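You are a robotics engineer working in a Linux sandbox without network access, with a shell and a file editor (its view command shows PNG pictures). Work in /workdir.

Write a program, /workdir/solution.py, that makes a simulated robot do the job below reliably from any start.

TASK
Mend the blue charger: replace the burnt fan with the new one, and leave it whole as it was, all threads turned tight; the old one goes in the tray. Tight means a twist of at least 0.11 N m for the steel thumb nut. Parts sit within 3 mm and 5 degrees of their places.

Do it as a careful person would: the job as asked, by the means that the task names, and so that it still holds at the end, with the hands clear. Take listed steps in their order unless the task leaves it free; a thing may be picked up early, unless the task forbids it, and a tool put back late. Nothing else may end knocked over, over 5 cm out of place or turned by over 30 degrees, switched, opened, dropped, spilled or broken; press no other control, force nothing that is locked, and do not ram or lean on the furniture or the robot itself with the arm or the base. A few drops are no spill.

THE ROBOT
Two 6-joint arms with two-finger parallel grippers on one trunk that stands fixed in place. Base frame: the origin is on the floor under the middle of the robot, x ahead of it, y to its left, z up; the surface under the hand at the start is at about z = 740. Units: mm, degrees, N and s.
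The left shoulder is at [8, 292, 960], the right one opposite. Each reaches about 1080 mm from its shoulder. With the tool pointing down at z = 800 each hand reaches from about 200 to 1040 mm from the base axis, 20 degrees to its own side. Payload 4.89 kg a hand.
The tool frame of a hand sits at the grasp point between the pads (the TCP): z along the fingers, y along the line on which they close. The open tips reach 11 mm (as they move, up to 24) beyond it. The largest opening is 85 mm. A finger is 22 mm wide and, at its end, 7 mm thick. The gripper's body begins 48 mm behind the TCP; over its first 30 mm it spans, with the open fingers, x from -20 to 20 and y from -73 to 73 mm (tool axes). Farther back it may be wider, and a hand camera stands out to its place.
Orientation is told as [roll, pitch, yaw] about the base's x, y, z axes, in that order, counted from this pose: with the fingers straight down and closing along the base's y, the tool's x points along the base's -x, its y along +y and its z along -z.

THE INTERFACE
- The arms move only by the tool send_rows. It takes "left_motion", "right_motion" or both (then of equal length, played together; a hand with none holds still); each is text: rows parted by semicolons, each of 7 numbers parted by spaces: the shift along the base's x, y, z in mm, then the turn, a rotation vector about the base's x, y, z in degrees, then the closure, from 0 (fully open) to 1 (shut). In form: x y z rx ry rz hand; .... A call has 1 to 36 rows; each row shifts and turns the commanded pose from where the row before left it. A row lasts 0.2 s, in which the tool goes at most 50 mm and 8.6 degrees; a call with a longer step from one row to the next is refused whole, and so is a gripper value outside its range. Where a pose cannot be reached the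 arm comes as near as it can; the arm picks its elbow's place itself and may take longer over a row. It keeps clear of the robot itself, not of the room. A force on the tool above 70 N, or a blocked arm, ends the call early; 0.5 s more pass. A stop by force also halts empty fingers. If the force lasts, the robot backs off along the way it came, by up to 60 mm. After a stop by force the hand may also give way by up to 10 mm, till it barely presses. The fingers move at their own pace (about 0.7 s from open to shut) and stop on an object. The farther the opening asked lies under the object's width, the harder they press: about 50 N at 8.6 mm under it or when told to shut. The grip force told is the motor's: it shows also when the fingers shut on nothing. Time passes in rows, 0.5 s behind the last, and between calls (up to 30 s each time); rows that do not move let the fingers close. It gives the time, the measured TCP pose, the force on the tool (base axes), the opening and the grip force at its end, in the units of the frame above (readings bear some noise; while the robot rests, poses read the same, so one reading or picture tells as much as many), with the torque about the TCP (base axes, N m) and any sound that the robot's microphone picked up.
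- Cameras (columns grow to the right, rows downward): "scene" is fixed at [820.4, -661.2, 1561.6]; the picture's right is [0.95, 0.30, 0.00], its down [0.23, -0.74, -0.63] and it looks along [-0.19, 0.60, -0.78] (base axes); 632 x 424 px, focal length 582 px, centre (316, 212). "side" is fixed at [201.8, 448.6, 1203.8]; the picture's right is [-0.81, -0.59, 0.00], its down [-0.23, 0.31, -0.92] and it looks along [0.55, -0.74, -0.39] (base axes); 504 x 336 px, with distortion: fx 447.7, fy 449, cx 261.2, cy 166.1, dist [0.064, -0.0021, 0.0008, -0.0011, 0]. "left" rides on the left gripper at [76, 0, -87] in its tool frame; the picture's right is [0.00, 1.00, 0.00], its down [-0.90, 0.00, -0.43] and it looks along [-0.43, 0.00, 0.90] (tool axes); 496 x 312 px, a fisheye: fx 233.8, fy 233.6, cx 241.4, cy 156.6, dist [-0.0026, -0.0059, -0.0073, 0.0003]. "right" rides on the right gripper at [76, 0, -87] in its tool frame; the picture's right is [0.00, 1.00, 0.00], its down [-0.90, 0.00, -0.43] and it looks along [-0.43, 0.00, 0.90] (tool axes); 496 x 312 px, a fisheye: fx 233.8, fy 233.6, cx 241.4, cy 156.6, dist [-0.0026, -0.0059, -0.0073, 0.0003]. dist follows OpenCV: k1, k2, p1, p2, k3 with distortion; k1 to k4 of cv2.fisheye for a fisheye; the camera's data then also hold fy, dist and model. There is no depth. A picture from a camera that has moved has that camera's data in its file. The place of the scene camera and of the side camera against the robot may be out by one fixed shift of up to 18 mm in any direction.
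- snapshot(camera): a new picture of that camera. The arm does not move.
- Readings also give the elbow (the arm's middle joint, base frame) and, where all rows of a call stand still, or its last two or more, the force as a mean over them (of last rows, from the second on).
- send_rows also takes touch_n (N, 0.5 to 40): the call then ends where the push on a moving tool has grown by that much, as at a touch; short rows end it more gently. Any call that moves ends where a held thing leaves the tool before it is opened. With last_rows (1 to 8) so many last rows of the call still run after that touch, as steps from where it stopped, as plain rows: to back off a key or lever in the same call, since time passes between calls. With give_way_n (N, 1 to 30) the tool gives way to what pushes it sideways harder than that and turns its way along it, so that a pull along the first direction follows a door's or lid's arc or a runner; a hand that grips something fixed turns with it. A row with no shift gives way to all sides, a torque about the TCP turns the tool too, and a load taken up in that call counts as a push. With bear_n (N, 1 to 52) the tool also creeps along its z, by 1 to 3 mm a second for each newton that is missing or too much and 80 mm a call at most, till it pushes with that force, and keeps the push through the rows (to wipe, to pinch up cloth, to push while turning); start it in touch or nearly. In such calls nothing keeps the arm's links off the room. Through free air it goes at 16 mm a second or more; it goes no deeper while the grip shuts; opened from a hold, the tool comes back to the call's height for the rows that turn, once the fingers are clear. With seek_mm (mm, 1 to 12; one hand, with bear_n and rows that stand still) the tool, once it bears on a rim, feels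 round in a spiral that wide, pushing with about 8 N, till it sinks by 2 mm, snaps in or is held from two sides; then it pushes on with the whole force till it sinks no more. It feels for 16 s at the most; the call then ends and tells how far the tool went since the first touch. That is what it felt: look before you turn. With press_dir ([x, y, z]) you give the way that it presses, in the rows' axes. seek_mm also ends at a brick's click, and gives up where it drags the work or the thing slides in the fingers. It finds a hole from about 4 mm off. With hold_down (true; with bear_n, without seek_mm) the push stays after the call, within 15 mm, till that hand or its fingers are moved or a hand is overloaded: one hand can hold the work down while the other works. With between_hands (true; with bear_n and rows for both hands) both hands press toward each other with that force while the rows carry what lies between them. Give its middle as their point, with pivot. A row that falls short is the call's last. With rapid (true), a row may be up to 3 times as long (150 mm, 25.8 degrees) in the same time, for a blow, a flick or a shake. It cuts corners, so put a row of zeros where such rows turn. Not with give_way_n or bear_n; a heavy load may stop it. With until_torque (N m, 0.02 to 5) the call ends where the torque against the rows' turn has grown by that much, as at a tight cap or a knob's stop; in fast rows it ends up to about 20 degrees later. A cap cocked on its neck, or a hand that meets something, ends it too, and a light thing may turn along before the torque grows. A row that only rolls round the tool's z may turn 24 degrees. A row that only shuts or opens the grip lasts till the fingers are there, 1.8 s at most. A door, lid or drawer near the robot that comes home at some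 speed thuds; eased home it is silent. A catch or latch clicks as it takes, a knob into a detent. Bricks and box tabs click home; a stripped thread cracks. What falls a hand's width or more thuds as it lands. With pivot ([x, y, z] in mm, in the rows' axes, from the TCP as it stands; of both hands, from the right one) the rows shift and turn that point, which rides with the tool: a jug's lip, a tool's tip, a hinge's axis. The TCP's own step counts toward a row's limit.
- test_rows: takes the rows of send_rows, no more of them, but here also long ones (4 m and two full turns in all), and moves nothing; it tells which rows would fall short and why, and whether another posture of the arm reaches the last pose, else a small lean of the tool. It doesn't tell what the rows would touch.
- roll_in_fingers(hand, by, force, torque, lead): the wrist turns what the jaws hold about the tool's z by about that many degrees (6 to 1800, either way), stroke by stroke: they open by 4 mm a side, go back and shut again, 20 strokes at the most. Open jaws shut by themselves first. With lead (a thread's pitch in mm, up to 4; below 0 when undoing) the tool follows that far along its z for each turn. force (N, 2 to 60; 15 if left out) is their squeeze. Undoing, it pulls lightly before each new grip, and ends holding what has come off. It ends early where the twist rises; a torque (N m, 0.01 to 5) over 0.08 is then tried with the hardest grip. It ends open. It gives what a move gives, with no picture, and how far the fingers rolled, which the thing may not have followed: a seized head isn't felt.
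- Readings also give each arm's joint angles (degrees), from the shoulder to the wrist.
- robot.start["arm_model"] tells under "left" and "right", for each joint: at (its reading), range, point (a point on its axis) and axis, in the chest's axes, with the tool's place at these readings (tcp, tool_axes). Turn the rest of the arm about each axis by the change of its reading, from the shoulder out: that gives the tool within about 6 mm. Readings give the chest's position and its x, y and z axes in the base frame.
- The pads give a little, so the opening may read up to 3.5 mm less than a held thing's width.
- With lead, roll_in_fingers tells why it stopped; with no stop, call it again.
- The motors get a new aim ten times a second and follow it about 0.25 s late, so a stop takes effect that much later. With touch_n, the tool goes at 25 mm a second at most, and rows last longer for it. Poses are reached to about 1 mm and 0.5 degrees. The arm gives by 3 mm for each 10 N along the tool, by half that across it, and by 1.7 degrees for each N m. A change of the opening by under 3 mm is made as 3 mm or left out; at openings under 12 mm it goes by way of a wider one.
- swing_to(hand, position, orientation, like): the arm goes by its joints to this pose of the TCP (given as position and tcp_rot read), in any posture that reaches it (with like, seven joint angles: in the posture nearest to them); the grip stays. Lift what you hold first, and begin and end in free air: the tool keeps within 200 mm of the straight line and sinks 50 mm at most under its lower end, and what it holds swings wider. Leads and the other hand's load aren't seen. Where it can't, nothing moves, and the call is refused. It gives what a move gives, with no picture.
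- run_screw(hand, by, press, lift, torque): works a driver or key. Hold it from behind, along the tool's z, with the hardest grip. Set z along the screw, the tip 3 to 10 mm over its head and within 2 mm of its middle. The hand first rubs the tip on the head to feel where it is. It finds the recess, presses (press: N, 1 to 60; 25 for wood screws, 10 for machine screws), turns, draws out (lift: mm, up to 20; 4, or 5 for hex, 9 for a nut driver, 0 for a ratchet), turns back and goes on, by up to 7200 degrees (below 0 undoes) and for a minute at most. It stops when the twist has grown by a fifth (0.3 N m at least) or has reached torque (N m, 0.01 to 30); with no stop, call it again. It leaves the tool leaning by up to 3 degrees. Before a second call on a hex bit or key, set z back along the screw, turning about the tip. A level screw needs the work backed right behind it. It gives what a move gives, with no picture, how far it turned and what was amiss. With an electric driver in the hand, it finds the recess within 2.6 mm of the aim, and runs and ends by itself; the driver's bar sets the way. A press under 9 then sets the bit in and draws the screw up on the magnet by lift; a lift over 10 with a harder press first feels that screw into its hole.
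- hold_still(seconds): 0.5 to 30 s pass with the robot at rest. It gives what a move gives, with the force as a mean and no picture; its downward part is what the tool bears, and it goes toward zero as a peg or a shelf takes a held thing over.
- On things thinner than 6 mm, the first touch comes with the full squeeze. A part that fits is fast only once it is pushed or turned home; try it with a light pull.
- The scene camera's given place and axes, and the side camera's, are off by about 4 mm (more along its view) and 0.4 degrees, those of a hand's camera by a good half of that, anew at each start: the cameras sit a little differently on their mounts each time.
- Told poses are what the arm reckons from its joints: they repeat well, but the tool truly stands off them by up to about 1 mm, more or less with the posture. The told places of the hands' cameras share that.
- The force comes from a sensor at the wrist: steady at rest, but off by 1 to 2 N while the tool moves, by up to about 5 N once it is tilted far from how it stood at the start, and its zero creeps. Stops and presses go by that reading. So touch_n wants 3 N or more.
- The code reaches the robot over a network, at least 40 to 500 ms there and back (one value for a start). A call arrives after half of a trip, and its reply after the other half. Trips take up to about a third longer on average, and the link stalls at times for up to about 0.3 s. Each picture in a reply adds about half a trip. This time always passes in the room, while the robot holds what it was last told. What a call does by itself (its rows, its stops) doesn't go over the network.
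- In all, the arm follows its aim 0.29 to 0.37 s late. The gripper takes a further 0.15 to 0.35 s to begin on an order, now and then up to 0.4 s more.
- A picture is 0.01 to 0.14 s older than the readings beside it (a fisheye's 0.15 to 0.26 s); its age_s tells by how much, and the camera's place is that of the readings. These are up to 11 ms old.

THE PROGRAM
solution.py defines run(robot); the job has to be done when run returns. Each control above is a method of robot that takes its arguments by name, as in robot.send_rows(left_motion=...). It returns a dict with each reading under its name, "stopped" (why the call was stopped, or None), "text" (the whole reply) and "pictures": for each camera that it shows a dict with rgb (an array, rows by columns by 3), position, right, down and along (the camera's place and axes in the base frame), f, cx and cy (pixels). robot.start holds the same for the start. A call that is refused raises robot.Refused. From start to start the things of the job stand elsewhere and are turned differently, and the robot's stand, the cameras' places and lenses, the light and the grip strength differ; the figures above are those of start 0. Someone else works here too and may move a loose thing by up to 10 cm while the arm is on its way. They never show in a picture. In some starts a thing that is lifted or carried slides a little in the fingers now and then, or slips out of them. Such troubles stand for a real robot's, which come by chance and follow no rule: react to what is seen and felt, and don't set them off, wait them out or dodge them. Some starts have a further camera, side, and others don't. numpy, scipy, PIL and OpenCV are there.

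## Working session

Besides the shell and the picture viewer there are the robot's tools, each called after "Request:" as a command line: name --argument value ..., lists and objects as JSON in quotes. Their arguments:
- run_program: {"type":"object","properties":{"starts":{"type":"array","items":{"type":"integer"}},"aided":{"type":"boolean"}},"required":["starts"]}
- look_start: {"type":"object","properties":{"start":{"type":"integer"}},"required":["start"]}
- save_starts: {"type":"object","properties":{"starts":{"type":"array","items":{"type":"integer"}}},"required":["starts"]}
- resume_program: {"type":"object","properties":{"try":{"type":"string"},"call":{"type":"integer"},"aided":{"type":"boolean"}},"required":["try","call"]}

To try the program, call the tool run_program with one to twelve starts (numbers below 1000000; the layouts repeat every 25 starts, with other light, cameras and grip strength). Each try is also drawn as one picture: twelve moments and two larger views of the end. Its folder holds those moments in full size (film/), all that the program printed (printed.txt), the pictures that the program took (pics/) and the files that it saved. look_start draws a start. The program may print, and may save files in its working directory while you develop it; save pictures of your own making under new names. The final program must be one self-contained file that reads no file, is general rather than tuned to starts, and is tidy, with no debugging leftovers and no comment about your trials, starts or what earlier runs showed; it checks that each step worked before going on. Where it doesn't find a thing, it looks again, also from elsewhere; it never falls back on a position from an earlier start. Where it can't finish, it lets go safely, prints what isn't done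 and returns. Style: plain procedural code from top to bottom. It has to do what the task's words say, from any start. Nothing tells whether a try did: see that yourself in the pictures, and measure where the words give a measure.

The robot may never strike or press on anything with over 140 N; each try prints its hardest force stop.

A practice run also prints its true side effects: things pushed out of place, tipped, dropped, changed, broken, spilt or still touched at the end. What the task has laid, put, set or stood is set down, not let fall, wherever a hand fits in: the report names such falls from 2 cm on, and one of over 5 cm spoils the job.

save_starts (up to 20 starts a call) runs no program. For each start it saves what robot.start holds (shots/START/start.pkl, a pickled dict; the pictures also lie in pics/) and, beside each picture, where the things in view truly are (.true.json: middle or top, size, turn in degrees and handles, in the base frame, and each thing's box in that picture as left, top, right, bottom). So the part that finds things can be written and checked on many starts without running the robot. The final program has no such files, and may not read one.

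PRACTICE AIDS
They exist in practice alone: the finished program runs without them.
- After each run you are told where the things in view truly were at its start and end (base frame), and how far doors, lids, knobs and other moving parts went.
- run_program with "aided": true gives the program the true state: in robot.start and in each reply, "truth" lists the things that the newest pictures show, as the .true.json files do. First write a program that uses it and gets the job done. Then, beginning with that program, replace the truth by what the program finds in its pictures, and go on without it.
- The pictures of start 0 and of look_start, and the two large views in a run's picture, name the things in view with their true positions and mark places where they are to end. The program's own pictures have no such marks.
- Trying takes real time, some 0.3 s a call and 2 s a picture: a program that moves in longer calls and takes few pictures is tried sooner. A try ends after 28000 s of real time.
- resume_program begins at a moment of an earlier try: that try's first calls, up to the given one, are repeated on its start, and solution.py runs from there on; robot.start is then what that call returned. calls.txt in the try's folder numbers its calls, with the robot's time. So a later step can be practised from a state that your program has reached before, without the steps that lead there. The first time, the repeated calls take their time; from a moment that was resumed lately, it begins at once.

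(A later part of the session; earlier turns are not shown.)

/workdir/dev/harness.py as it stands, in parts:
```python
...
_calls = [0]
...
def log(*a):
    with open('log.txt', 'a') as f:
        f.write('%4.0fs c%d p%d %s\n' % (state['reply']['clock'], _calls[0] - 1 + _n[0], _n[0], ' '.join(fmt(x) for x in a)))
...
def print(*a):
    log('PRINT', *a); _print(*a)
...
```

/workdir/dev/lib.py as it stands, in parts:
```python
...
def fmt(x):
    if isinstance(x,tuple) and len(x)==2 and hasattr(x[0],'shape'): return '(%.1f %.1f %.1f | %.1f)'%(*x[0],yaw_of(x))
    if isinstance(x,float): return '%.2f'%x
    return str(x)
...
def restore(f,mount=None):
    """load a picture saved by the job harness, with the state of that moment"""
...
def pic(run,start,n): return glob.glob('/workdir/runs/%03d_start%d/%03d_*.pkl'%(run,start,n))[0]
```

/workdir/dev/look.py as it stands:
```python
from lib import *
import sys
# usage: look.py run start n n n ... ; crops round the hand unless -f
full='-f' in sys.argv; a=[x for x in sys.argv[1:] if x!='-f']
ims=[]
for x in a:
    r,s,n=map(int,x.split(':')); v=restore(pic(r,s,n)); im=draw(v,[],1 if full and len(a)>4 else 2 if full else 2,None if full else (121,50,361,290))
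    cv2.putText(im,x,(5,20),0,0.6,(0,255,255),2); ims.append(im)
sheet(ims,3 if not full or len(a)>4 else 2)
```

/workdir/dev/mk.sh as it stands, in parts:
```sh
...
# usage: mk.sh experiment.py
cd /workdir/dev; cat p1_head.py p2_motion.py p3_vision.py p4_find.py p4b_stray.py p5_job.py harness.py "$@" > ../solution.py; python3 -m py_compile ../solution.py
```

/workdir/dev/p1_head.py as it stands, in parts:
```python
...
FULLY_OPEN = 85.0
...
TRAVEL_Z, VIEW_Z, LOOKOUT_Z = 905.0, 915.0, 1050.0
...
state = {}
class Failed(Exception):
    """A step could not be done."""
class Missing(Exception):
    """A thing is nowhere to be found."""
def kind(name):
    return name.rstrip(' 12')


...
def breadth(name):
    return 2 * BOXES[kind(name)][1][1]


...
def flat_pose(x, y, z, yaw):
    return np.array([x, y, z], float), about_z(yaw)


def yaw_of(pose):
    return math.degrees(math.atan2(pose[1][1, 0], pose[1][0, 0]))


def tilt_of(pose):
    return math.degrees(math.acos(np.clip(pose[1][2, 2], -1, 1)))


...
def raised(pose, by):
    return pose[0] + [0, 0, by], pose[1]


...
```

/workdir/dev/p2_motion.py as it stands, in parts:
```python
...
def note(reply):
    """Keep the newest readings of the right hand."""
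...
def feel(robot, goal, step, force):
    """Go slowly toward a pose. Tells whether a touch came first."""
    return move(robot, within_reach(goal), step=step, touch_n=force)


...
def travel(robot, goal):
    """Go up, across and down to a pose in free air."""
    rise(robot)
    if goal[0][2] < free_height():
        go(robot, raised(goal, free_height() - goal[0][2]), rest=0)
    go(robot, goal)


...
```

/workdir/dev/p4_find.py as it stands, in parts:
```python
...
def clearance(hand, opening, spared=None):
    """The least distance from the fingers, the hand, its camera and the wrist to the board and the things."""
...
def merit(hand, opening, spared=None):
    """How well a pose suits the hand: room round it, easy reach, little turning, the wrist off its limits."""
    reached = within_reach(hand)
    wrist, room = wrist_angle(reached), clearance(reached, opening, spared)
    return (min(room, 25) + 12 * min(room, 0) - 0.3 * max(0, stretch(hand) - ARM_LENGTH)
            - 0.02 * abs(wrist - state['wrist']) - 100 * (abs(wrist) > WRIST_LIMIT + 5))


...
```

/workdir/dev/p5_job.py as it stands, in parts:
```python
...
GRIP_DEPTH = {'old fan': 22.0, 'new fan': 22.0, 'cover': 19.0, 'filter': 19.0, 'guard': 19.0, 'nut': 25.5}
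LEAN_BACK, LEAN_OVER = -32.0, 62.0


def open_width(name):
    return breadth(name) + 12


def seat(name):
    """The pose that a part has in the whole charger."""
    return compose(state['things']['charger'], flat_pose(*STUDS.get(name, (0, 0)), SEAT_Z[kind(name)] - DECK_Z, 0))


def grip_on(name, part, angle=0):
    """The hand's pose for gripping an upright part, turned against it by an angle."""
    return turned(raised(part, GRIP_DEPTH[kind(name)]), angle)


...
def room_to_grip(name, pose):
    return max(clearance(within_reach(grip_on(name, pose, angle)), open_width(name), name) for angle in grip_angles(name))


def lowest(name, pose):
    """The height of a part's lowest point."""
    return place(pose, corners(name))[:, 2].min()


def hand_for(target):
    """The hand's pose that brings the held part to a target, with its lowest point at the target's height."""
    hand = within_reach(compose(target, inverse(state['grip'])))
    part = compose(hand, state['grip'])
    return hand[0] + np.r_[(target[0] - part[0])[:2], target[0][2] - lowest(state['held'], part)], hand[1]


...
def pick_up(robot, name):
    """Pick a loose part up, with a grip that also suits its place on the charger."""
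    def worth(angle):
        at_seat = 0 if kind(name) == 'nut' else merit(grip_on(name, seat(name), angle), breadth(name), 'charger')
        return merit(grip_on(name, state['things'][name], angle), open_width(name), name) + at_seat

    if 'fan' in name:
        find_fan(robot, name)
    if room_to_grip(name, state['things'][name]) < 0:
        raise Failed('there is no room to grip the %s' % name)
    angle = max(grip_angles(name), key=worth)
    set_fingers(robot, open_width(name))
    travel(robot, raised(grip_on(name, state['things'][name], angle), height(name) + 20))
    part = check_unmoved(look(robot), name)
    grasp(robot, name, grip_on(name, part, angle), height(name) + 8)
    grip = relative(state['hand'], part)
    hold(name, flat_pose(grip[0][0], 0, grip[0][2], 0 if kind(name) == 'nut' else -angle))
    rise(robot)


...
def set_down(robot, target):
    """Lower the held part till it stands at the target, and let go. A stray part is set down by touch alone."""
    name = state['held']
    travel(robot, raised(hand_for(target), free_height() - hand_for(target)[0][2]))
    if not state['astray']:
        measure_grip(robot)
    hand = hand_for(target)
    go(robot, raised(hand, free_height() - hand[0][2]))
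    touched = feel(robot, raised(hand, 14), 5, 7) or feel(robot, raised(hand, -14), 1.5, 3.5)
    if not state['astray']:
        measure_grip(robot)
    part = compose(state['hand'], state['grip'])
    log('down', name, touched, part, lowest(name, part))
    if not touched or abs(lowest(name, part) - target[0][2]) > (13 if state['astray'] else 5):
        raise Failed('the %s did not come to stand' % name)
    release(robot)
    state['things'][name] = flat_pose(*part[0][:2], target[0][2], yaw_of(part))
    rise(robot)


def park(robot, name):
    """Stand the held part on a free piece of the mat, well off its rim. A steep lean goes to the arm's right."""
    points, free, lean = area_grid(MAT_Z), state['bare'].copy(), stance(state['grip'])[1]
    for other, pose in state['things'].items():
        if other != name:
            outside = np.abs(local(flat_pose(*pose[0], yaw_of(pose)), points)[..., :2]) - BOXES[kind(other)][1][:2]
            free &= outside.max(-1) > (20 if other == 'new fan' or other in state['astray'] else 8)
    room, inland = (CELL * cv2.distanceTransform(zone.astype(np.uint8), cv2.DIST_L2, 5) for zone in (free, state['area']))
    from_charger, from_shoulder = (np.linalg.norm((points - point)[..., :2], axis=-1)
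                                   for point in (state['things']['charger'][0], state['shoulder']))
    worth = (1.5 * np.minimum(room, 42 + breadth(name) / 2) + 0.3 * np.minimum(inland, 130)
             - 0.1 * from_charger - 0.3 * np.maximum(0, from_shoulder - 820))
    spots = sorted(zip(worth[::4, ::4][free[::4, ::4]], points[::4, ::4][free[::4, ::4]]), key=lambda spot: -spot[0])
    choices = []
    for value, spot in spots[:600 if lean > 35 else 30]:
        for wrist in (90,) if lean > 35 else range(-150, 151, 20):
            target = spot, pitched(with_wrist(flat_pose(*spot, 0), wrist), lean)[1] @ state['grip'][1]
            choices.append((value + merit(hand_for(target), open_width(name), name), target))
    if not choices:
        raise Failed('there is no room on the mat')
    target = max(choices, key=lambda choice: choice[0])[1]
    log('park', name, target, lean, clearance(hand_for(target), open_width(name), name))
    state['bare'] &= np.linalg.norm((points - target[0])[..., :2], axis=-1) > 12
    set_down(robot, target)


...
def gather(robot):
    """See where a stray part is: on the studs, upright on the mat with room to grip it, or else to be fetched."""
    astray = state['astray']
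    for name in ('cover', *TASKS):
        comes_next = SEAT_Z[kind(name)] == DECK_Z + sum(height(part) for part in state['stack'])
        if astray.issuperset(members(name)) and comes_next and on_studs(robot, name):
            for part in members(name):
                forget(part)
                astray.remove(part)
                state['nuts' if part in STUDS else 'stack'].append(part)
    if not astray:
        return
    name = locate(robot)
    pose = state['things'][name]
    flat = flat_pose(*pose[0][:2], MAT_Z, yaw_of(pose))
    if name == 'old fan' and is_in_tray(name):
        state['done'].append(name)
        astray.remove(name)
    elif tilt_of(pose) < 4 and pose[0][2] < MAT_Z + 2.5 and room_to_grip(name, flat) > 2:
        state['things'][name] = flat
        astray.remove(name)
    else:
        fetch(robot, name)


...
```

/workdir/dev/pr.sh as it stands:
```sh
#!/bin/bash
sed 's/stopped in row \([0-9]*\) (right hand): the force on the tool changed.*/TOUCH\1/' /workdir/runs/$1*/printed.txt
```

View /workdir/v/a.png

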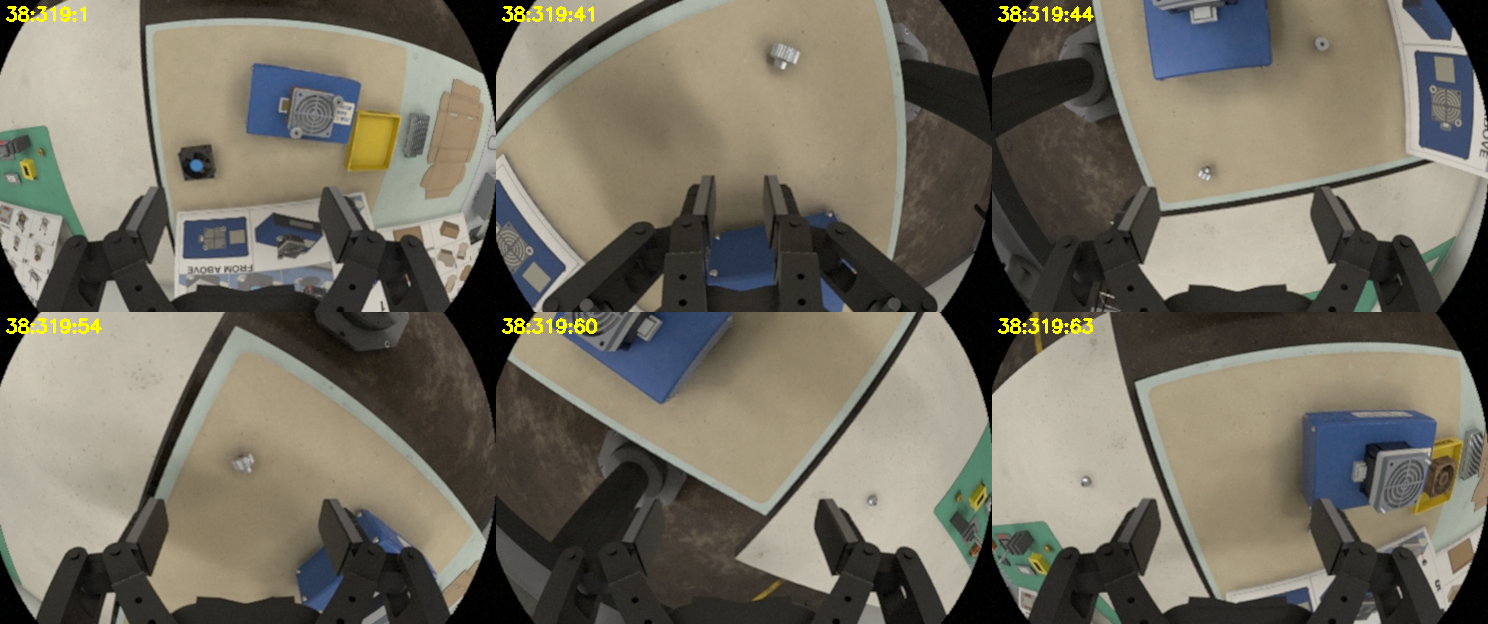

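View /workdir/runs/038_start319/film.png

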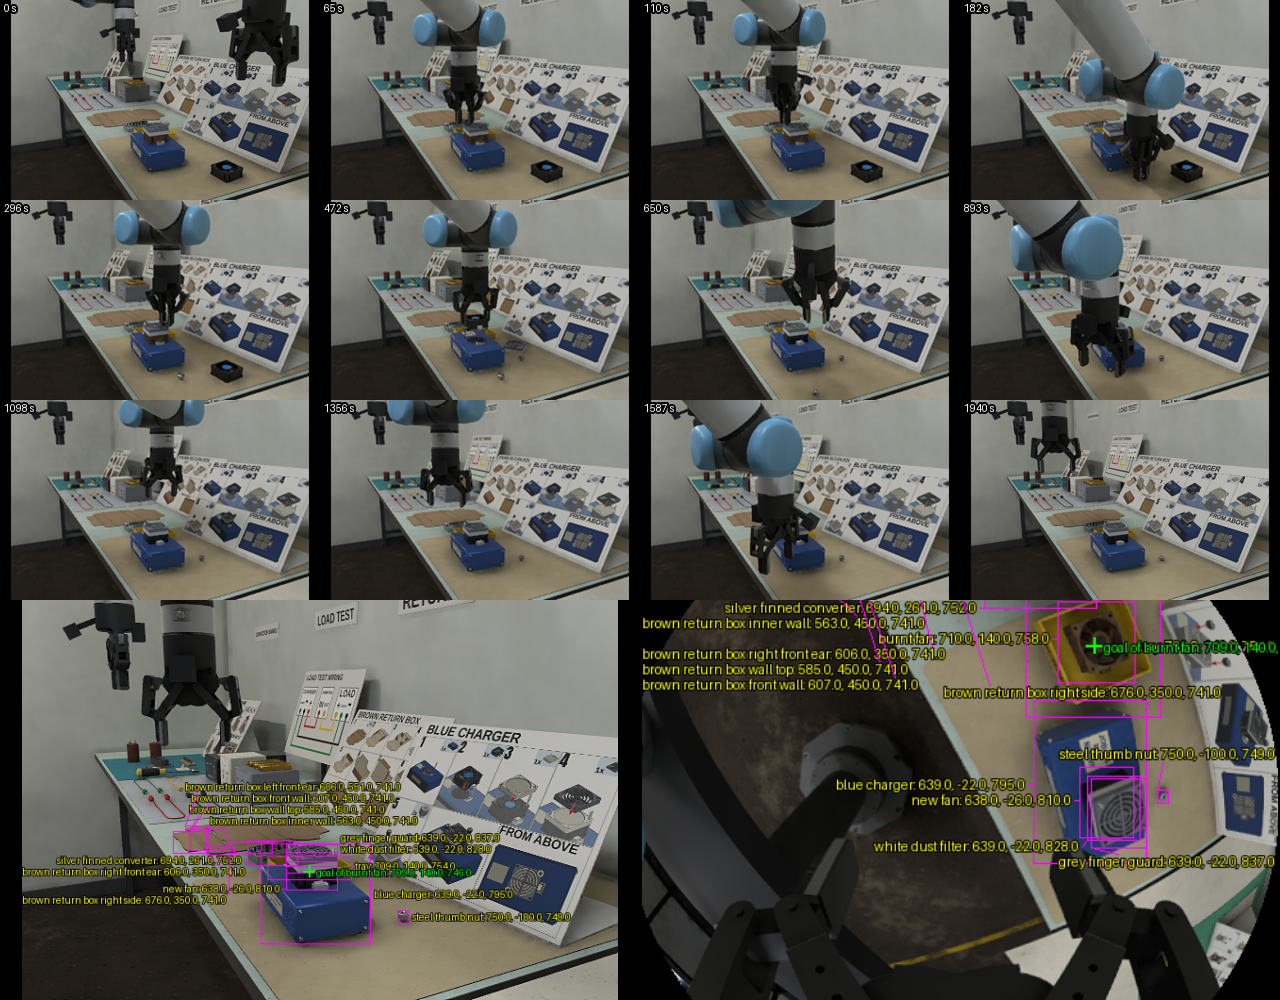

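```bash
cd /workdir/runs; sed -n 204,217p 038_start318/calls.txt; grep -E 'park|measure charger|tips|home|nut on|seek' 038_start324/log.txt | cut -c1-140; cd ../dev; python3 - <<'E'
from lib import *
v=restore(pic(38,318,37))
for k,p in state['things'].items(): print(k,fmt(p))
print(fmt(state['hand']), state['width'])
h=grip_on('cover',state['things']['cover'],yaw_of(state['hand'])-yaw_of(state['things']['cover']))
print(fmt(h),clearance(h,72,'cover'))
E
python3 look.py 38:318:37 38:318:40 -f
```

```text
204 421.8 s send_rows
205 422.0 s snapshot
206 423.4 s send_rows
207 424.7 s send_rows
208 425.9 s send_rows
209 427.1 s send_rows
210 428.4 s send_rows
211 429.6 s send_rows
212 432.3 s send_rows
213 433.7 s send_rows
214 438.7 s send_rows
215 440.4 s send_rows
216 441.8 s send_rows
217 443.1 s send_rows
  14s c7 p3 measure charger (715.5 -154.0 798.0 | -104.0) 0.93 0.79
  16s c9 p4 measure charger (715.2 -154.4 798.0 | -104.1) 0.93 0.77
  46s c23 p11 measure charger (714.4 -154.9 798.0 | -104.3) 0.97 0.95
  51s c27 p12 measure charger (714.5 -154.7 798.0 | -104.2) 0.97 0.88
 140s c57 p12 park nut 1 (800.0 -280.0 742.0 | 150.5) 0.00 36.64
 167s c68 p15 measure charger (714.2 -154.9 798.0 | -104.3) 0.97 0.91
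 171s c72 p16 measure charger (714.0 -154.5 798.0 | -104.4) 0.95 0.97
 277s c115 p16 park nut 2 (660.0 0.0 742.0 | 154.5) 0.00 30.72
 297s c125 p19 measure charger (714.2 -155.1 798.0 | -104.4) 0.98 1.00
 302s c129 p20 measure charger (713.9 -155.5 798.0 | -104.4) 0.94 0.84
 314s c134 p20 park cover (760.0 10.0 742.0 | -87.8) 0.00 25.00
 334s c144 p23 measure charger (714.2 -154.8 798.0 | -104.3) 0.98 1.00
 338s c148 p24 measure charger (714.1 -155.5 798.0 | -104.4) 0.94 0.84
 406s c184 p33 measure charger (714.0 -155.1 798.0 | -104.4) 0.92 0.94
 409s c187 p34 measure charger (714.1 -155.2 798.0 | -104.3) 0.99 1.00
 421s c194 p34 tips False 6.50
 428s c197 p35 home new fan True 0.26 0.00 1.00
 434s c201 p36 measure charger (714.1 -155.4 798.0 | -104.4) 0.98 1.00
 452s c212 p38 measure charger (713.9 -154.7 798.0 | -104.4) 0.97 1.00
 456s c215 p39 measure charger (714.0 -154.9 798.0 | -104.3) 0.96 0.84
 462s c219 p39 tips True 1.00
 484s c221 p39 seek (712.7 -158.8 842.4 | -17.0)
 486s c223 p40 home cover True 1.00 1.00 0.95
 492s c227 p41 measure charger (711.5 -159.2 798.0 | -106.4) 0.96 1.00
 518s c242 p43 measure charger (711.8 -159.4 798.0 | -106.4) 0.97 0.97
 522s c245 p44 measure charger (712.5 -159.6 798.0 | -106.1) 0.95 0.80
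 532s c252 p44 tips True 2.40
 532s c253 p45 nut on True 847.29
 706s c334 p47 measure charger (711.8 -158.7 798.0 | -106.7) 0.97 0.90
 709s c337 p48 measure charger (711.9 -158.5 798.0 | -106.9) 0.94 1.00
 714s c339 p48 tips True 3.70
 714s c340 p49 nut on True 845.85
 831s c387 p50 measure charger (711.8 -158.9 798.0 | -106.8) 0.97 1.00
 833s c389 p51 measure charger (711.8 -158.9 798.0 | -106.9) 0.96 1.00
charger (779.2 -193.0 798.0 | -61.6)
tray (809.5 -9.2 742.0 | 90.0)
nut 1 (709.9 -309.8 742.0 | 68.0)
nut 2 (689.8 -59.7 742.0 | 149.3)
cover (669.8 -240.8 742.0 | -145.7)
old fan (810.3 -4.6 746.0 | -90.1)
(669.7 -240.5 798.3 | -55.5) 71.7
(669.8 -240.8 761.0 | -55.5) 0.6937243409195304
```

View /workdir/v/a.png

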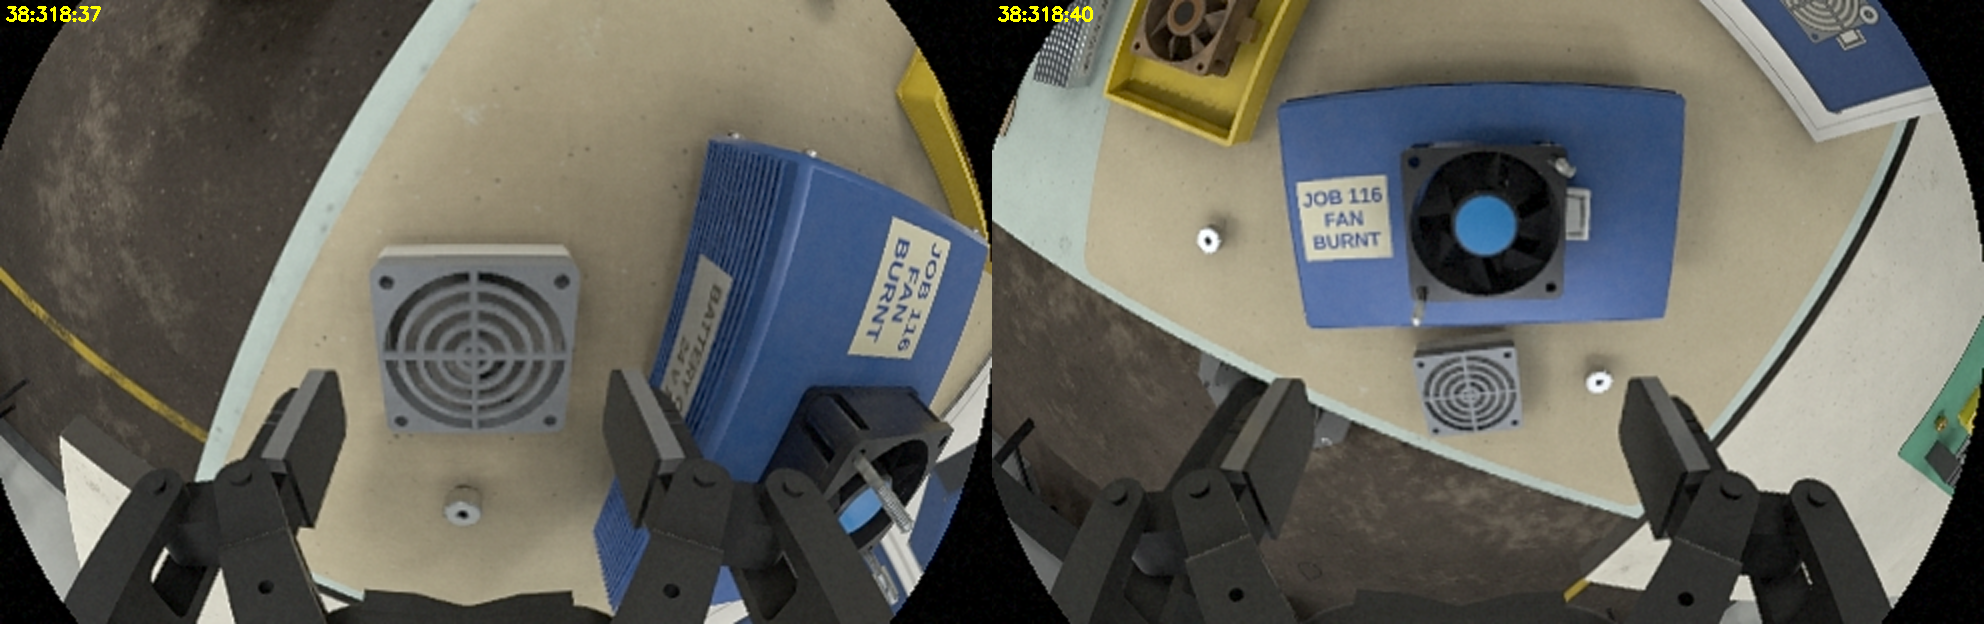

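```bash
cd /workdir/runs; for d in 033_* 034_* 038_*; do grep -E ' (tips|seek|nut on|home) ' $d/log.txt | awk -v d=$d '{ $1="";$2=""; printf "%s;", $0} END {print ""}' | sed -E "s/^/$d /; s/  +/ /g; s/p[0-9]+ //g; s/True/T/g; s/False/F/g; s/ \([^)]*\)//g" | cut -c1-260; done
```

```text
033_start100 tips F 7.00; home new fan T -0.27 0.00 1.00; tips F 7.30; home cover T 0.68 0.00 0.98; tips T 3.90; nut on T 846.00; tips T -0.60; seek; nut on T 846.98;
033_start203 tips T 2.00; home new fan T 0.22 0.00 1.00; tips T 1.30; seek; home cover T 0.32 0.00 0.97; tips T 1.30; seek; nut on T 848.41; tips T 1.60; nut on T 847.00; tips T 2.00; seek; nut on T 847.11;
033_start206 tips T 1.70; home new fan T -0.19 0.00 1.00; tips F 7.20; home cover T 0.68 1.00 0.97; tips T 2.40; nut on T 846.52; tips T 2.60; nut on T 847.32;
033_start214 tips F 6.70; home new fan T -0.26 0.00 1.00; tips T 0.80; home cover T 1.12 0.50 0.96; tips T 3.90; nut on T 846.81; tips T 2.80; nut on T 846.95;
034_start301 tips F 6.70; home new fan T -0.19 0.00 1.00; tips T 1.70; home cover T 0.85 0.50 0.95; tips T 2.70; nut on T 846.64; tips T 3.10; nut on T 846.44;
034_start302 tips F 7.30; home new fan T 0.48 0.00 1.00; tips T 1.70; home cover T 0.56 0.00 0.98; tips T 2.40; seek; nut on T 847.42; tips T 2.60; nut on T 846.81;
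034_start304 tips F 6.10; home new fan T 0.03 0.50 0.90; tips T 0.40; seek; home cover T 1.06 0.00 0.97; tips T -0.20; seek; nut on T 846.78; tips T 0.90; seek; nut on T 846.95;
034_start305 tips F 6.90; home new fan T 0.07 0.00 1.00; tips F 6.80; home cover T 0.89 0.50 0.97; tips T 3.20; nut on T 846.64; tips T -1.10; seek; nut on T 846.96;
034_start307 
034_start308 tips F 6.90; home new fan T -0.21 0.00 1.00; tips F 6.90; home cover T 1.05 0.50 0.99; tips T 1.60; nut on T 846.94; tips T 2.80; nut on T 846.12;
034_start309 tips F 7.40; home new fan T 0.21 0.00 1.00; tips F 7.30; home cover T 0.70 0.00 0.97; tips T 3.20; nut on T 846.33; tips T 3.90; nut on T 846.35;
034_start310 tips F 8.00; home new fan T -0.07 0.00 1.00; tips T 0.50; home cover T 1.13 1.00 0.94; tips T 2.40; nut on T 846.91; tips T 2.80; nut on T 846.50;
034_start311 tips F 6.50; home new fan T -0.16 0.00 1.00; tips T 0.30; home cover T 0.76 1.00 0.97; tips T 0.30; seek; nut on T 846.46; tips T 2.50; nut on T 846.92;
034_start312 tips F 7.00; home new fan T -0.13 0.00 1.00; tips T 1.30; home cover T 0.39 0.50 0.98; tips T 3.70; nut on T 847.09; tips T 3.50; nut on T 846.62;
034_start313 tips F 6.80; home new fan T -0.31 0.00 1.00; tips F 7.10; home cover T 0.23 0.00 0.92; tips T 2.00; nut on T 846.90; tips T 3.40; nut on T 845.84;
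034_start315 tips T 1.60; home new fan T 0.20 0.00 1.00; tips F 7.10; home cover T 1.27 0.50 1.00; tips T -0.30; seek; nut on T 846.26; tips T 2.50; nut on T 847.45;
038_start316 tips F 6.90; home new fan T -0.02 0.50 1.00; tips T 0.80; seek; home cover T 0.74 0.50 0.96; tips T 2.90; nut on T 846.30; tips T 3.40; nut on T 845.71;
038_start317 tips F 6.60; home new fan T -0.25 0.00 1.00; tips F 7.50; home cover T 0.92 0.00 0.97; tips T 2.40; nut on T 846.29; tips T 3.20; nut on T 846.17;
038_start318 tips F 6.90; home new fan T 1.01 0.50 1.00; tips F 7.30; home filter T 0.21 0.00 0.87; tips T 0.70; home guard T 0.92 0.50 0.99; tips T 3.30; nut on T 846.02; tips T 2.70; nut on T 846.56;
038_start319 tips F 6.90; home new fan T -0.20 0.00 1.00; tips T 1.70; home cover T 0.82 0.50 0.96;
038_start320 tips F 7.50; home new fan T 0.24 0.00 1.00; tips F 7.50; home cover T 0.37 0.50 0.96; tips T 3.80; nut on T 846.14; tips T 2.30; nut on T 846.80;
038_start321 
038_start322 tips F 7.10; home new fan T 0.16 0.00 1.00; tips F 6.50; home cover T 0.38 0.00 0.96; tips T -0.70; seek; nut on T 846.67; tips T 2.50; nut on T 847.05;
038_start323 tips F 7.50; home new fan T -0.03 0.00 1.00; tips T 1.30; home cover T 1.05 1.00 0.97; tips T 2.20; nut on T 846.82; tips T -1.10; seek; nut on T 847.13;
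038_start324 tips F 6.50; home new fan T 0.26 0.00 1.00; tips T 1.00; seek; home cover T 1.00 1.00 0.95; tips T 2.40; nut on T 847.29; tips T 3.70; nut on T 845.85;
038_start325 tips F 7.20; home new fan T 0.29 0.00 1.00; tips F 7.50; home cover T 0.98 0.50 0.98; tips T 2.70; nut on T 847.08; tips T -0.50; seek; nut on T 846.93;
038_start328 tips F 6.70; home new fan T 0.18 0.00 1.00; tips F 6.60; home cover T 0.70 0.00 0.98; tips T 3.20; nut on T 846.19; tips T 3.40; nut on T 846.18;
038_start331 tips F 6.70; home new fan T -0.17 0.00 1.00; tips F 6.70; home cover T 0.97 0.50 0.98; tips T 2.60; nut on T 846.88; tips T 1.30; nut on T 847.30;
```

```bash
cd /workdir/runs; ls -d *_start* | wc -l; grep -lE 'left the tool|slipped out' */log.txt */printed.txt 2>/dev/null | sed 's#/.*##' | sort -u | while read d; do echo "== $d: $(cat $d/log.txt $d/printed.txt 2>/dev/null | grep -E 'slipped out|left the tool' | sed -E 's/the commanded pose.*one//; s/stopped in row/r/; s/\(right hand\): the held thing//' | cut -c1-110 | sort -u | head -4 | tr '\n' '|')"; done
```

```text
97
== 017_start109:  594s c300 p54 !! None r 2  left the tool;  [820.2, -30.0, 888.0] [-0.3, -0.1, 0.6] 47.70| 595s c301 p54 PRINT Mishap: the guard slipped out of the fingers.|Mishap: the guard slipped out of the fingers.|
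== 019_start201:  275s c128 p20 !! None r 1  left the tool;  [657.9, -104.3, 904.7] [1.4, 1.1, 0.4] 49.00| 275s c128 p20 PRINT Mishap: the guard slipped out of the fingers.|Mishap: the guard slipped out of the fingers.|
== 019_start206:  493s c245 p43 !! None r 2  left the tool;  [723.3, -79.1, 905.0] [0.1, 0.1, -0.2] 40.50| 493s c245 p43 PRINT Mishap: the filter slipped out of the fingers.|Mishap: the filter slipped out of the fingers.|
== 019_start211:  354s c165 p24 !! None r 6  left the tool;  [722.2, 70.8, 905.2] [0.1, 0.8, 0.9] 48.80| 354s c165 p24 PRINT Mishap: the filter slipped out of the fingers.| 379s c181 p28 !! None r 7  left the tool;  [704.8, -140.7, 904.9] [-0.2, 0.4, -0.2] 48.80| 379s c181 p28 PRINT Mishap: the filter slipped out of the fingers.|
== 019_start214:  304s c137 p20 !! None r 6  left the tool;  [598.0, -77.0, 905.2] [-0.6, 0.4, 0.3] 7.70| 304s c137 p20 PRINT Mishap: the guard slipped out of the fingers.|Mishap: the guard slipped out of the fingers.|
== 037_start214:  661s c228 p72 !! None r 22  left the tool;  [579.2, 29.8, 798.5] [-0.2, 0.7, 0.6] 48.60| 661s c228 p72 PRINT Mishap: the filter slipped out of the fingers.| 770s c295 p91 !! None r 5  left the tool;  [662.3, -333.0, 905.1] [-0.1, 0.6, 0.7] 42.70| 770s c295 p91 PRINT Mishap: the new fan slipped out of the fingers.|
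== 038_start319:  684s c293 p58 !! None r 17  left the tool;  [583.2, -185.9, 857.0] [2.5, 5.2, -3.1] 0.00| 684s c293 p58 PRINT Mishap: the nut 1 slipped out of the fingers.|Mishap: the nut 1 slipped out of the fingers.|
```

```bash
cd /workdir/runs; for d in 0[12]*_start* 03[348]_start*; do [ -f $d/log.txt ] || continue; grep -E ' grip (old fan|new fan|cover|guard|filter|nut)' $d/log.txt | sed -E 's/.*grip ([a-z 12]+) \(([^ ]+) [^ ]+ ([^ ]+) .*\) ([^ ]+) .*/\1 \3/' | awk -v d=$d '{z=$NF; k=$0; sub(/ [^ ]+$/,"",k); n=($1=="nut")?25.5:(($2=="fan")?22:19); if (-z>n+2.2 && !(k in s)) {s[k]=1; o=o sprintf("[%s %.1f] ", k, -z-n)}} END {if (o) print d, o}'; done | cut -c1-150
```

```text
016_start101 [old fan 5.1] [new fan 4.8] [guard 7.6] 
016_start113 [filter 2.4] [old fan 5.1] [new fan 5.1] 
016_start115 [filter 2.5] [old fan 5.1] [new fan 6.1] 
016_start130 [filter 2.5] [old fan 4.6] [new fan 6.0] [guard 14.0] 
016_start149 [old fan 5.1] [new fan 5.1] [guard 11.0] 
017_start109 [old fan 5.3] [new fan 5.8] 
017_start126 [filter 2.5] [old fan 6.2] [new fan 5.4] 
017_start138 [old fan 6.0] [new fan 5.7] 
017_start140 [filter 3.0] [old fan 5.4] [new fan 5.7] 
017_start155 [old fan 5.1] [new fan 5.6] 
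017_start174 [filter 2.4] [old fan 5.0] [new fan 4.6] 
019_start202 [old fan 4.9] [new fan 5.1] 
019_start203 [old fan 5.1] [new fan 5.6] 
019_start204 [filter 2.3] [old fan 5.6] [new fan 5.9] 
019_start206 [filter 2.4] [old fan 8.8] [new fan 11.8] 
019_start207 [old fan 5.3] [new fan 6.2] 
019_start208 [old fan 6.0] [new fan 5.5] 
019_start210 [old fan 5.8] [new fan 5.4] 
019_start212 [old fan 12.1] [new fan 11.9] [filter 6.5] 
019_start214 [filter 2.4] [old fan 6.4] [new fan 11.0] [guard 5.2] 
019_start216 [filter 2.4] [old fan 6.3] [new fan 4.8] 
020_start211 [filter 7.2] [guard 3.7] 
033_start100 [old fan 4.5] [new fan 9.5] 
033_start203 [old fan 4.3] [new fan 5.0] 
033_start206 [nut 2 4.0] [old fan 4.7] [new fan 4.7] 
033_start214 [old fan 4.7] [new fan 4.9] 
034_start301 [cover 4.8] 
034_start304 [new fan 2.7] 
034_start309 [new fan 7.4] 
034_start311 [old fan 4.2] 
034_start312 [new fan 2.5] 
034_start313 [old fan 2.9] 
038_start318 [old fan 9.2] [new fan 4.3] [guard 4.9] 
038_start321 [nut 1 10.6] 
038_start325 [new fan 5.5] 
```

```bash
cd /workdir/runs; cut -c1-170 037_start214/log.txt | grep -vE 'measure charger|stack |stroke' | sed -n 1,75p
```

```text
 313s c-1 p0 NEXT filter None {'guard', 'filter'}
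 349s c30 p11 located
 374s c49 p19 located guard (596.2 -65.1 750.7 | -93.7) 178.74
 374s c49 p19 fetch guard (590.2 -64.9 764.7 | -4.2) 31.00 (-2.0 0.0 -15.1 | 180.0) (90, 60.0) -37.89 25.58
 401s c63 p19 NEXT guard guard {'guard'}
 401s c63 p19 park guard (770.0 -290.0 742.0 | 89.8) 60.00 6.37
 417s c67 p19 down guard True (770.2 -290.4 771.7 | -90.1) 741.73
 421s c69 p19 NEXT guard None {'guard'}
 451s c91 p28 located
 475s c110 p36 located
 498s c129 p44 located
 520s c147 p52 located
 544s c166 p60 located guard (770.3 -289.8 772.2 | 0.4) 90.00
 544s c166 p60 fetch guard (769.7 -281.3 808.0 | -89.9) 20.02 (-4.2 0.0 -36.6 | 0.0) (0, 62.0) 12.00 16.29
 574s c180 p60 NEXT guard guard {'guard'}
 574s c180 p60 park guard (550.0 -300.0 742.0 | -91.6) 62.00 25.61
 590s c184 p60 down guard True (550.3 -299.2 746.7 | -91.5) 742.47
 593s c186 p60 NEXT guard None {'guard'}
 624s c208 p69 located guard (550.2 -298.4 742.3 | 90.1) 0.08
 624s c208 p69 NEXT filter None set()
 650s c224 p71 NEXT filter filter set()
 650s c224 p71 park filter (580.0 30.0 742.0 | -40.3) 0.00 29.80
 654s c226 p72 grip filter (-1.2 -0.1 -21.7 | -0.1) 0.00 1.00 1.00
 661s c228 p72 !! None stopped in row 22 (right hand): the held thing left the tool; the commanded pose is now the measured one [579.2, 29.8, 798.5] [-0.2, 0.7, 0.6] 48.6
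 661s c228 p72 PRINT Mishap: the filter slipped out of the fingers.
 669s c231 p72 NEXT filter None {'filter'}
 696s c253 p81 located filter (576.4 38.0 742.0 | 135.0) 1.55
 696s c253 p81 NEXT old fan None set()
 723s c269 p83 NEXT old fan old fan set()
 725s c271 p84 measure tray (709.7 40.6 742.0 | 90.1) 0.94 1.00
 727s c273 p85 grip old fan (-0.2 0.1 -26.6 | -0.0) 0.00 1.00 1.00
 738s c277 p86 grip old fan (-0.3 0.3 -26.8 | -0.1) 0.00 1.00 1.00
 738s c277 p86 down old fan True (709.7 45.3 745.9 | -90.1) 745.75
 743s c281 p87 measure tray (709.2 41.0 742.0 | 90.1) 0.92 1.00
 744s c283 p88 measure old fan (709.8 45.5 746.0 | -89.9) 0.91 0.95
 744s c283 p88 NEXT new fan None set()
 748s c285 p89 measure new fan (662.9 -332.6 742.0 | 21.8) 0.94 0.97
 748s c285 p89 plug [0.02 0.12 0.01 0.2 ]
 755s c287 p90 measure new fan (662.6 -332.9 742.0 | 21.9) 0.95 0.90
 755s c287 p90 plug [0.03 0.04 0.01 0.27]
 761s c291 p91 measure new fan (662.5 -332.9 742.0 | -68.2) 0.95 0.97
 770s c295 p91 !! None stopped in row 5 (right hand): the held thing left the tool; the commanded pose is now the measured one [662.3, -333.0, 905.1] [-0.1, 0.6, 0.7] 42.
 770s c295 p91 PRINT Mishap: the new fan slipped out of the fingers.
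 774s c298 p91 NEXT new fan None {'new fan'}
 782s c305 p93 measure new fan (664.6 -328.7 742.0 | 22.9) 0.90 0.94
 787s c309 p94 measure new fan (664.8 -328.9 742.0 | 22.9) 0.93 0.93
 787s c309 p94 plug [0.03 0.04 0.01 0.35]
 787s c309 p94 NEXT new fan None set()
 789s c311 p95 measure new fan (664.8 -328.7 742.0 | -66.9) 0.93 0.91
 789s c311 p95 plug [0.36 0.04 0.04 0.01]
 794s c315 p96 measure new fan (664.5 -329.0 742.0 | -67.0) 0.95 0.96
 804s c319 p96 NEXT new fan new fan set()
 809s c324 p98 grip new fan (1.1 0.1 -28.6 | -0.0) 0.00 1.00 1.00
 815s c327 p98 tips False 7.10
 822s c330 p99 home new fan True 0.36 0.00 1.00
 827s c334 p100 NEXT filter None set()
 834s c338 p101 measure filter (576.1 38.3 742.0 | 134.3) 0.96 1.00
 848s c347 p101 NEXT filter filter set()
 855s c352 p103 grip filter (0.3 -0.0 -18.7 | 0.0) 0.00 1.00 1.00
 865s c359 p103 tips True 1.80
 871s c363 p104 home filter True -0.04 0.00 1.00
 876s c367 p105 NEXT guard None set()
 884s c371 p106 measure guard (549.9 -298.8 742.0 | 89.7) 0.91 0.95
 897s c380 p106 NEXT guard guard set()
 905s c385 p108 grip guard (0.1 0.1 -18.8 | 0.1) 0.00 1.00 1.00
 916s c392 p108 tips False 7.20
 920s c395 p109 home guard True 0.86 0.00 0.97
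 925s c399 p110 PRINT Mishap: the guard does not sit on the studs.
 929s c402 p110 NEXT guard None {'guard'}
 956s c424 p119 located
 978s c443 p127 located guard (681.2 -176.7 833.6 | -17.2) 3.68
 978s c443 p127 fetch guard (681.8 -177.7 852.4 | 72.6) 3.68 (0.0 0.0 -18.9 | 0.0) (0, 0.0) 20.63 6.98
1002s c457 p127 NEXT guard guard {'guard'}
1002s c457 p127 park guard (810.0 -60.0 742.0 | 6.4) 0.00 23.57
1017s c461 p127 down guard True (810.7 -60.5 745.2 | 6.5) 745.02
```

```bash
cd /workdir/dev; python3 - <<'E'
import re
s=open('p5_job.py').read()
s=s.replace("""feel(robot, raised(hand, -14), 1.5, 3.5)""","""feel(robot, raised(hand, -25), 1.5, 3.5)""")
s=s.replace("""    if not touched or abs(lowest(name, part) - target[0][2]) > (13 if state['astray'] else 5):
""","""    above = lowest(name, part) - target[0][2]
    if not touched or (above > 13 if state['astray'] else abs(above) > 5):
""")
s=s.replace("""LEAN_BACK, LEAN_OVER = -32.0, 62.0
""","""LEAN_BACK, LEAN_OVER = -32.0, 62.0
LEAST_ROOM = 5.0
""")
s=s.replace("room_to_grip(name, state['things'][name]) < 0:","room_to_grip(name, state['things'][name]) < LEAST_ROOM:")
s=s.replace("room_to_grip(name, flat) > 2:","room_to_grip(name, flat) > LEAST_ROOM + 1:")
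s=s.replace("""            choices.append((value + merit(hand_for(target), open_width(name), name), target))
""","""            for_later = 2 * min(room_to_grip(name, target), 20) if name == 'cover' else 0
            choices.append((value + for_later + merit(hand_for(target), open_width(name), name), target))
""")
open('p5_job.py','w').write(s)
E
cat mk.sh; cat /workdir/shots/*/pics/000_scene.true.json 2>/dev/null | head -c 1200; ls /workdir/shots | head -30; grep -n "truth" t3*.py | head
```

```text
#!/bin/bash
# usage: mk.sh experiment.py
cd /workdir/dev; cat p1_head.py p2_motion.py p3_vision.py p4_find.py p4b_stray.py p5_job.py harness.py "$@" > ../solution.py; python3 -m py_compile ../solution.py
{"time_s": 0.0, "things": [{"name": "blue charger", "centre": [622.0, -146.0, 795.0], "size": [176.0, 108.0, 108.0], "yaw": -86.0, "tilt": 0, "foot_top_z": [742.0, 849.0], "box": [243, 200, 337, 316]}, {"name": "new fan", "centre": [823.0, -61.0, 754.0], "size": [69.0, 60.0, 25.0], "yaw": -100.0, "tilt": 0, "foot_top_z": [742.0, 767.0], "box": [401, 227, 448, 274]}, {"name": "white dust filter", "centre": [622.0, -146.0, 828.0], "size": [60.0, 60.0, 10.0], "yaw": -86.0, "tilt": 0, "foot_top_z": [823.0, 833.0], "box": [268, 219, 315, 255]}, {"name": "grey finger guard", "centre": [622.0, -146.0, 837.0], "size": [60.0, 60.0, 9.0], "yaw": -86.0, "tilt": 0, "foot_top_z": [833.0, 842.0], "box": [268, 212, 315, 252]}, {"name": "steel thumb nut", "centre": [595.0, -122.0, 848.0], "size": [16.0, 16.0, 14.0], "yaw": -86.0, "tilt": 0, "foot_top_z": [841.0, 855.0], "box": [275, 205, 285, 216]}, {"name": "steel thumb nut", "centre": [648.0, -169.0, 848.0], "size": [16.0, 16.0, 14.0], "yaw": -86.0, "tilt": 0, "foot_top_z": [841.0, 855.0], "box": [298, 236, 309, 248]}, {"name": "burnt fan",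 "centre": [622.0, -150.0, 810.0], "size": [69.0, 60.0, 25.0], "yaw": -86.0, "tilt": 0, "foot_top_z": [798.0
1
10
11
12
13
14
15
16
17
18
19
2
20
21
22
23
24
3
4
5
6
7
8
9
```

```bash
cd /workdir/dev; cat > chaos.py <<'E'

# ---- fault injection
import random
_chaos = dict(rows=None, rng=None, done={}, kinds=None)
TRUE_NAMES = {'nut': 'thumb nut', 'old fan': 'burnt fan', 'new fan': 'new fan', 'guard': 'guard', 'filter': 'filter', 'cover': 'guard'}
def truths(robot, name):
    out = {}
    for cam in ('scene', 'right'):
        t = robot.snapshot(camera=cam).get('truth') or []
        _calls[0] += 1
        for x in (t['things'] if isinstance(t, dict) else t):
            if TRUE_NAMES[kind(name)] in x['name'] or (name == 'cover' and 'filter' in x['name']):
                out[tuple(x['centre'])] = (x['centre'], x['yaw'], x['tilt'])
    return list(out.values())
_hold = hold
def hold(name, grip):
    _hold(name, grip)
    c = _chaos
    if c['rng'] is None:
        c['rng'] = random.Random(int(1000 * abs(state['mount'][0])) + SEED)
        c['kinds'] = c['rng'].choice(KINDS)
        log('CHAOS kinds', c['kinds'])
    c['rows'] = None
    if kind(name) in c['kinds'] and not state['astray'] and c['done'].get(name, 0) < LIMIT and c['rng'].random() < CHANCE:
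        c['rows'] = c['rng'].randint(2, 14)
_send = send
def send(robot, steps, **options):
    c = _chaos
    if state['held'] and c['rows'] is not None and not options and len(steps) > 1:
        if len(steps) < c['rows']:
            c['rows'] -= len(steps)
        else:
            k, name = max(1, c['rows'] - 2), state['held']
            c['rows'] = None
            c['done'][name] = c['done'].get(name, 0) + 1
            steps = list(np.diff(np.round(np.cumsum(steps, 0), 1), axis=0, prepend=0))[:k + 3]
            text = '; '.join(' '.join('%.1f' % v for v in step) + ' %.3f' % (1 if i < k else 1 - (breadth(name) + 3) / FULLY_OPEN) for i, step in enumerate(steps + [np.zeros(6)] * 2))
            note(robot.send_rows(right_motion=text))
            state['aim'] = state['hand']
            state['held'] = None
            _send(robot, [np.zeros(6)])
            robot.hold_still(seconds=2); _calls[0] += 1
            log('CHAOS drop', name, state['hand'], truths(robot, name))
            state['held'] = name
            raise Failed('the %s slipped out of the fingers' % name)
    return _send(robot, steps, **options)
_circle = circle_round
_rounds = [0]
def circle_round(robot, *a):
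    _rounds[0] += 1
    if _rounds[0] > ROUNDS: raise Missing('gave up')
    return _circle(robot, *a)
_locate = locate
def locate(robot):
    _rounds[0] = 0
    try:
        name = _locate(robot)
        log('CHAOS found', name, state['things'][name], tilt_of(state['things'][name]), 'truth', truths(robot, name))
        return name
    except (Missing, Failed):
        name = sorted(state['astray'])[0]
        travel(robot, flat_pose(600, -200, LOOKOUT_Z, 0))
        ts = truths(robot, name)
        log('CHAOS lost', name, ts)
        ts = [t for t in ts if all(math.dist(t[0][:2], p[0][:2]) > 4 for k, p in list(state['things'].items()) + [(n, seat(n)) for n in state['nuts']] if kind(k) == 'nut' and k != name)]
        for t in ts[:1]:
            if t[0][2] > 700:
                for r, z in ((0, VIEW_Z), (0, t[0][2] + 81)) if kind(name) == 'nut' else ((90, TRAVEL_Z),):
                    _circle(robot, t[0], r, z)
                    log('CHAOS data', name, r, z, t)
        raise Missing('lost')
E
cat > /tmp/cfg.py <<'E'
SEED, KINDS, LIMIT, CHANCE, ROUNDS = 0, [('nut', 'old fan', 'new fan'), ('old fan', 'new fan')], 2, 0.8, 4
E
./mk.sh chaos.py /tmp/cfg.py
```

```text
(no output)
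```

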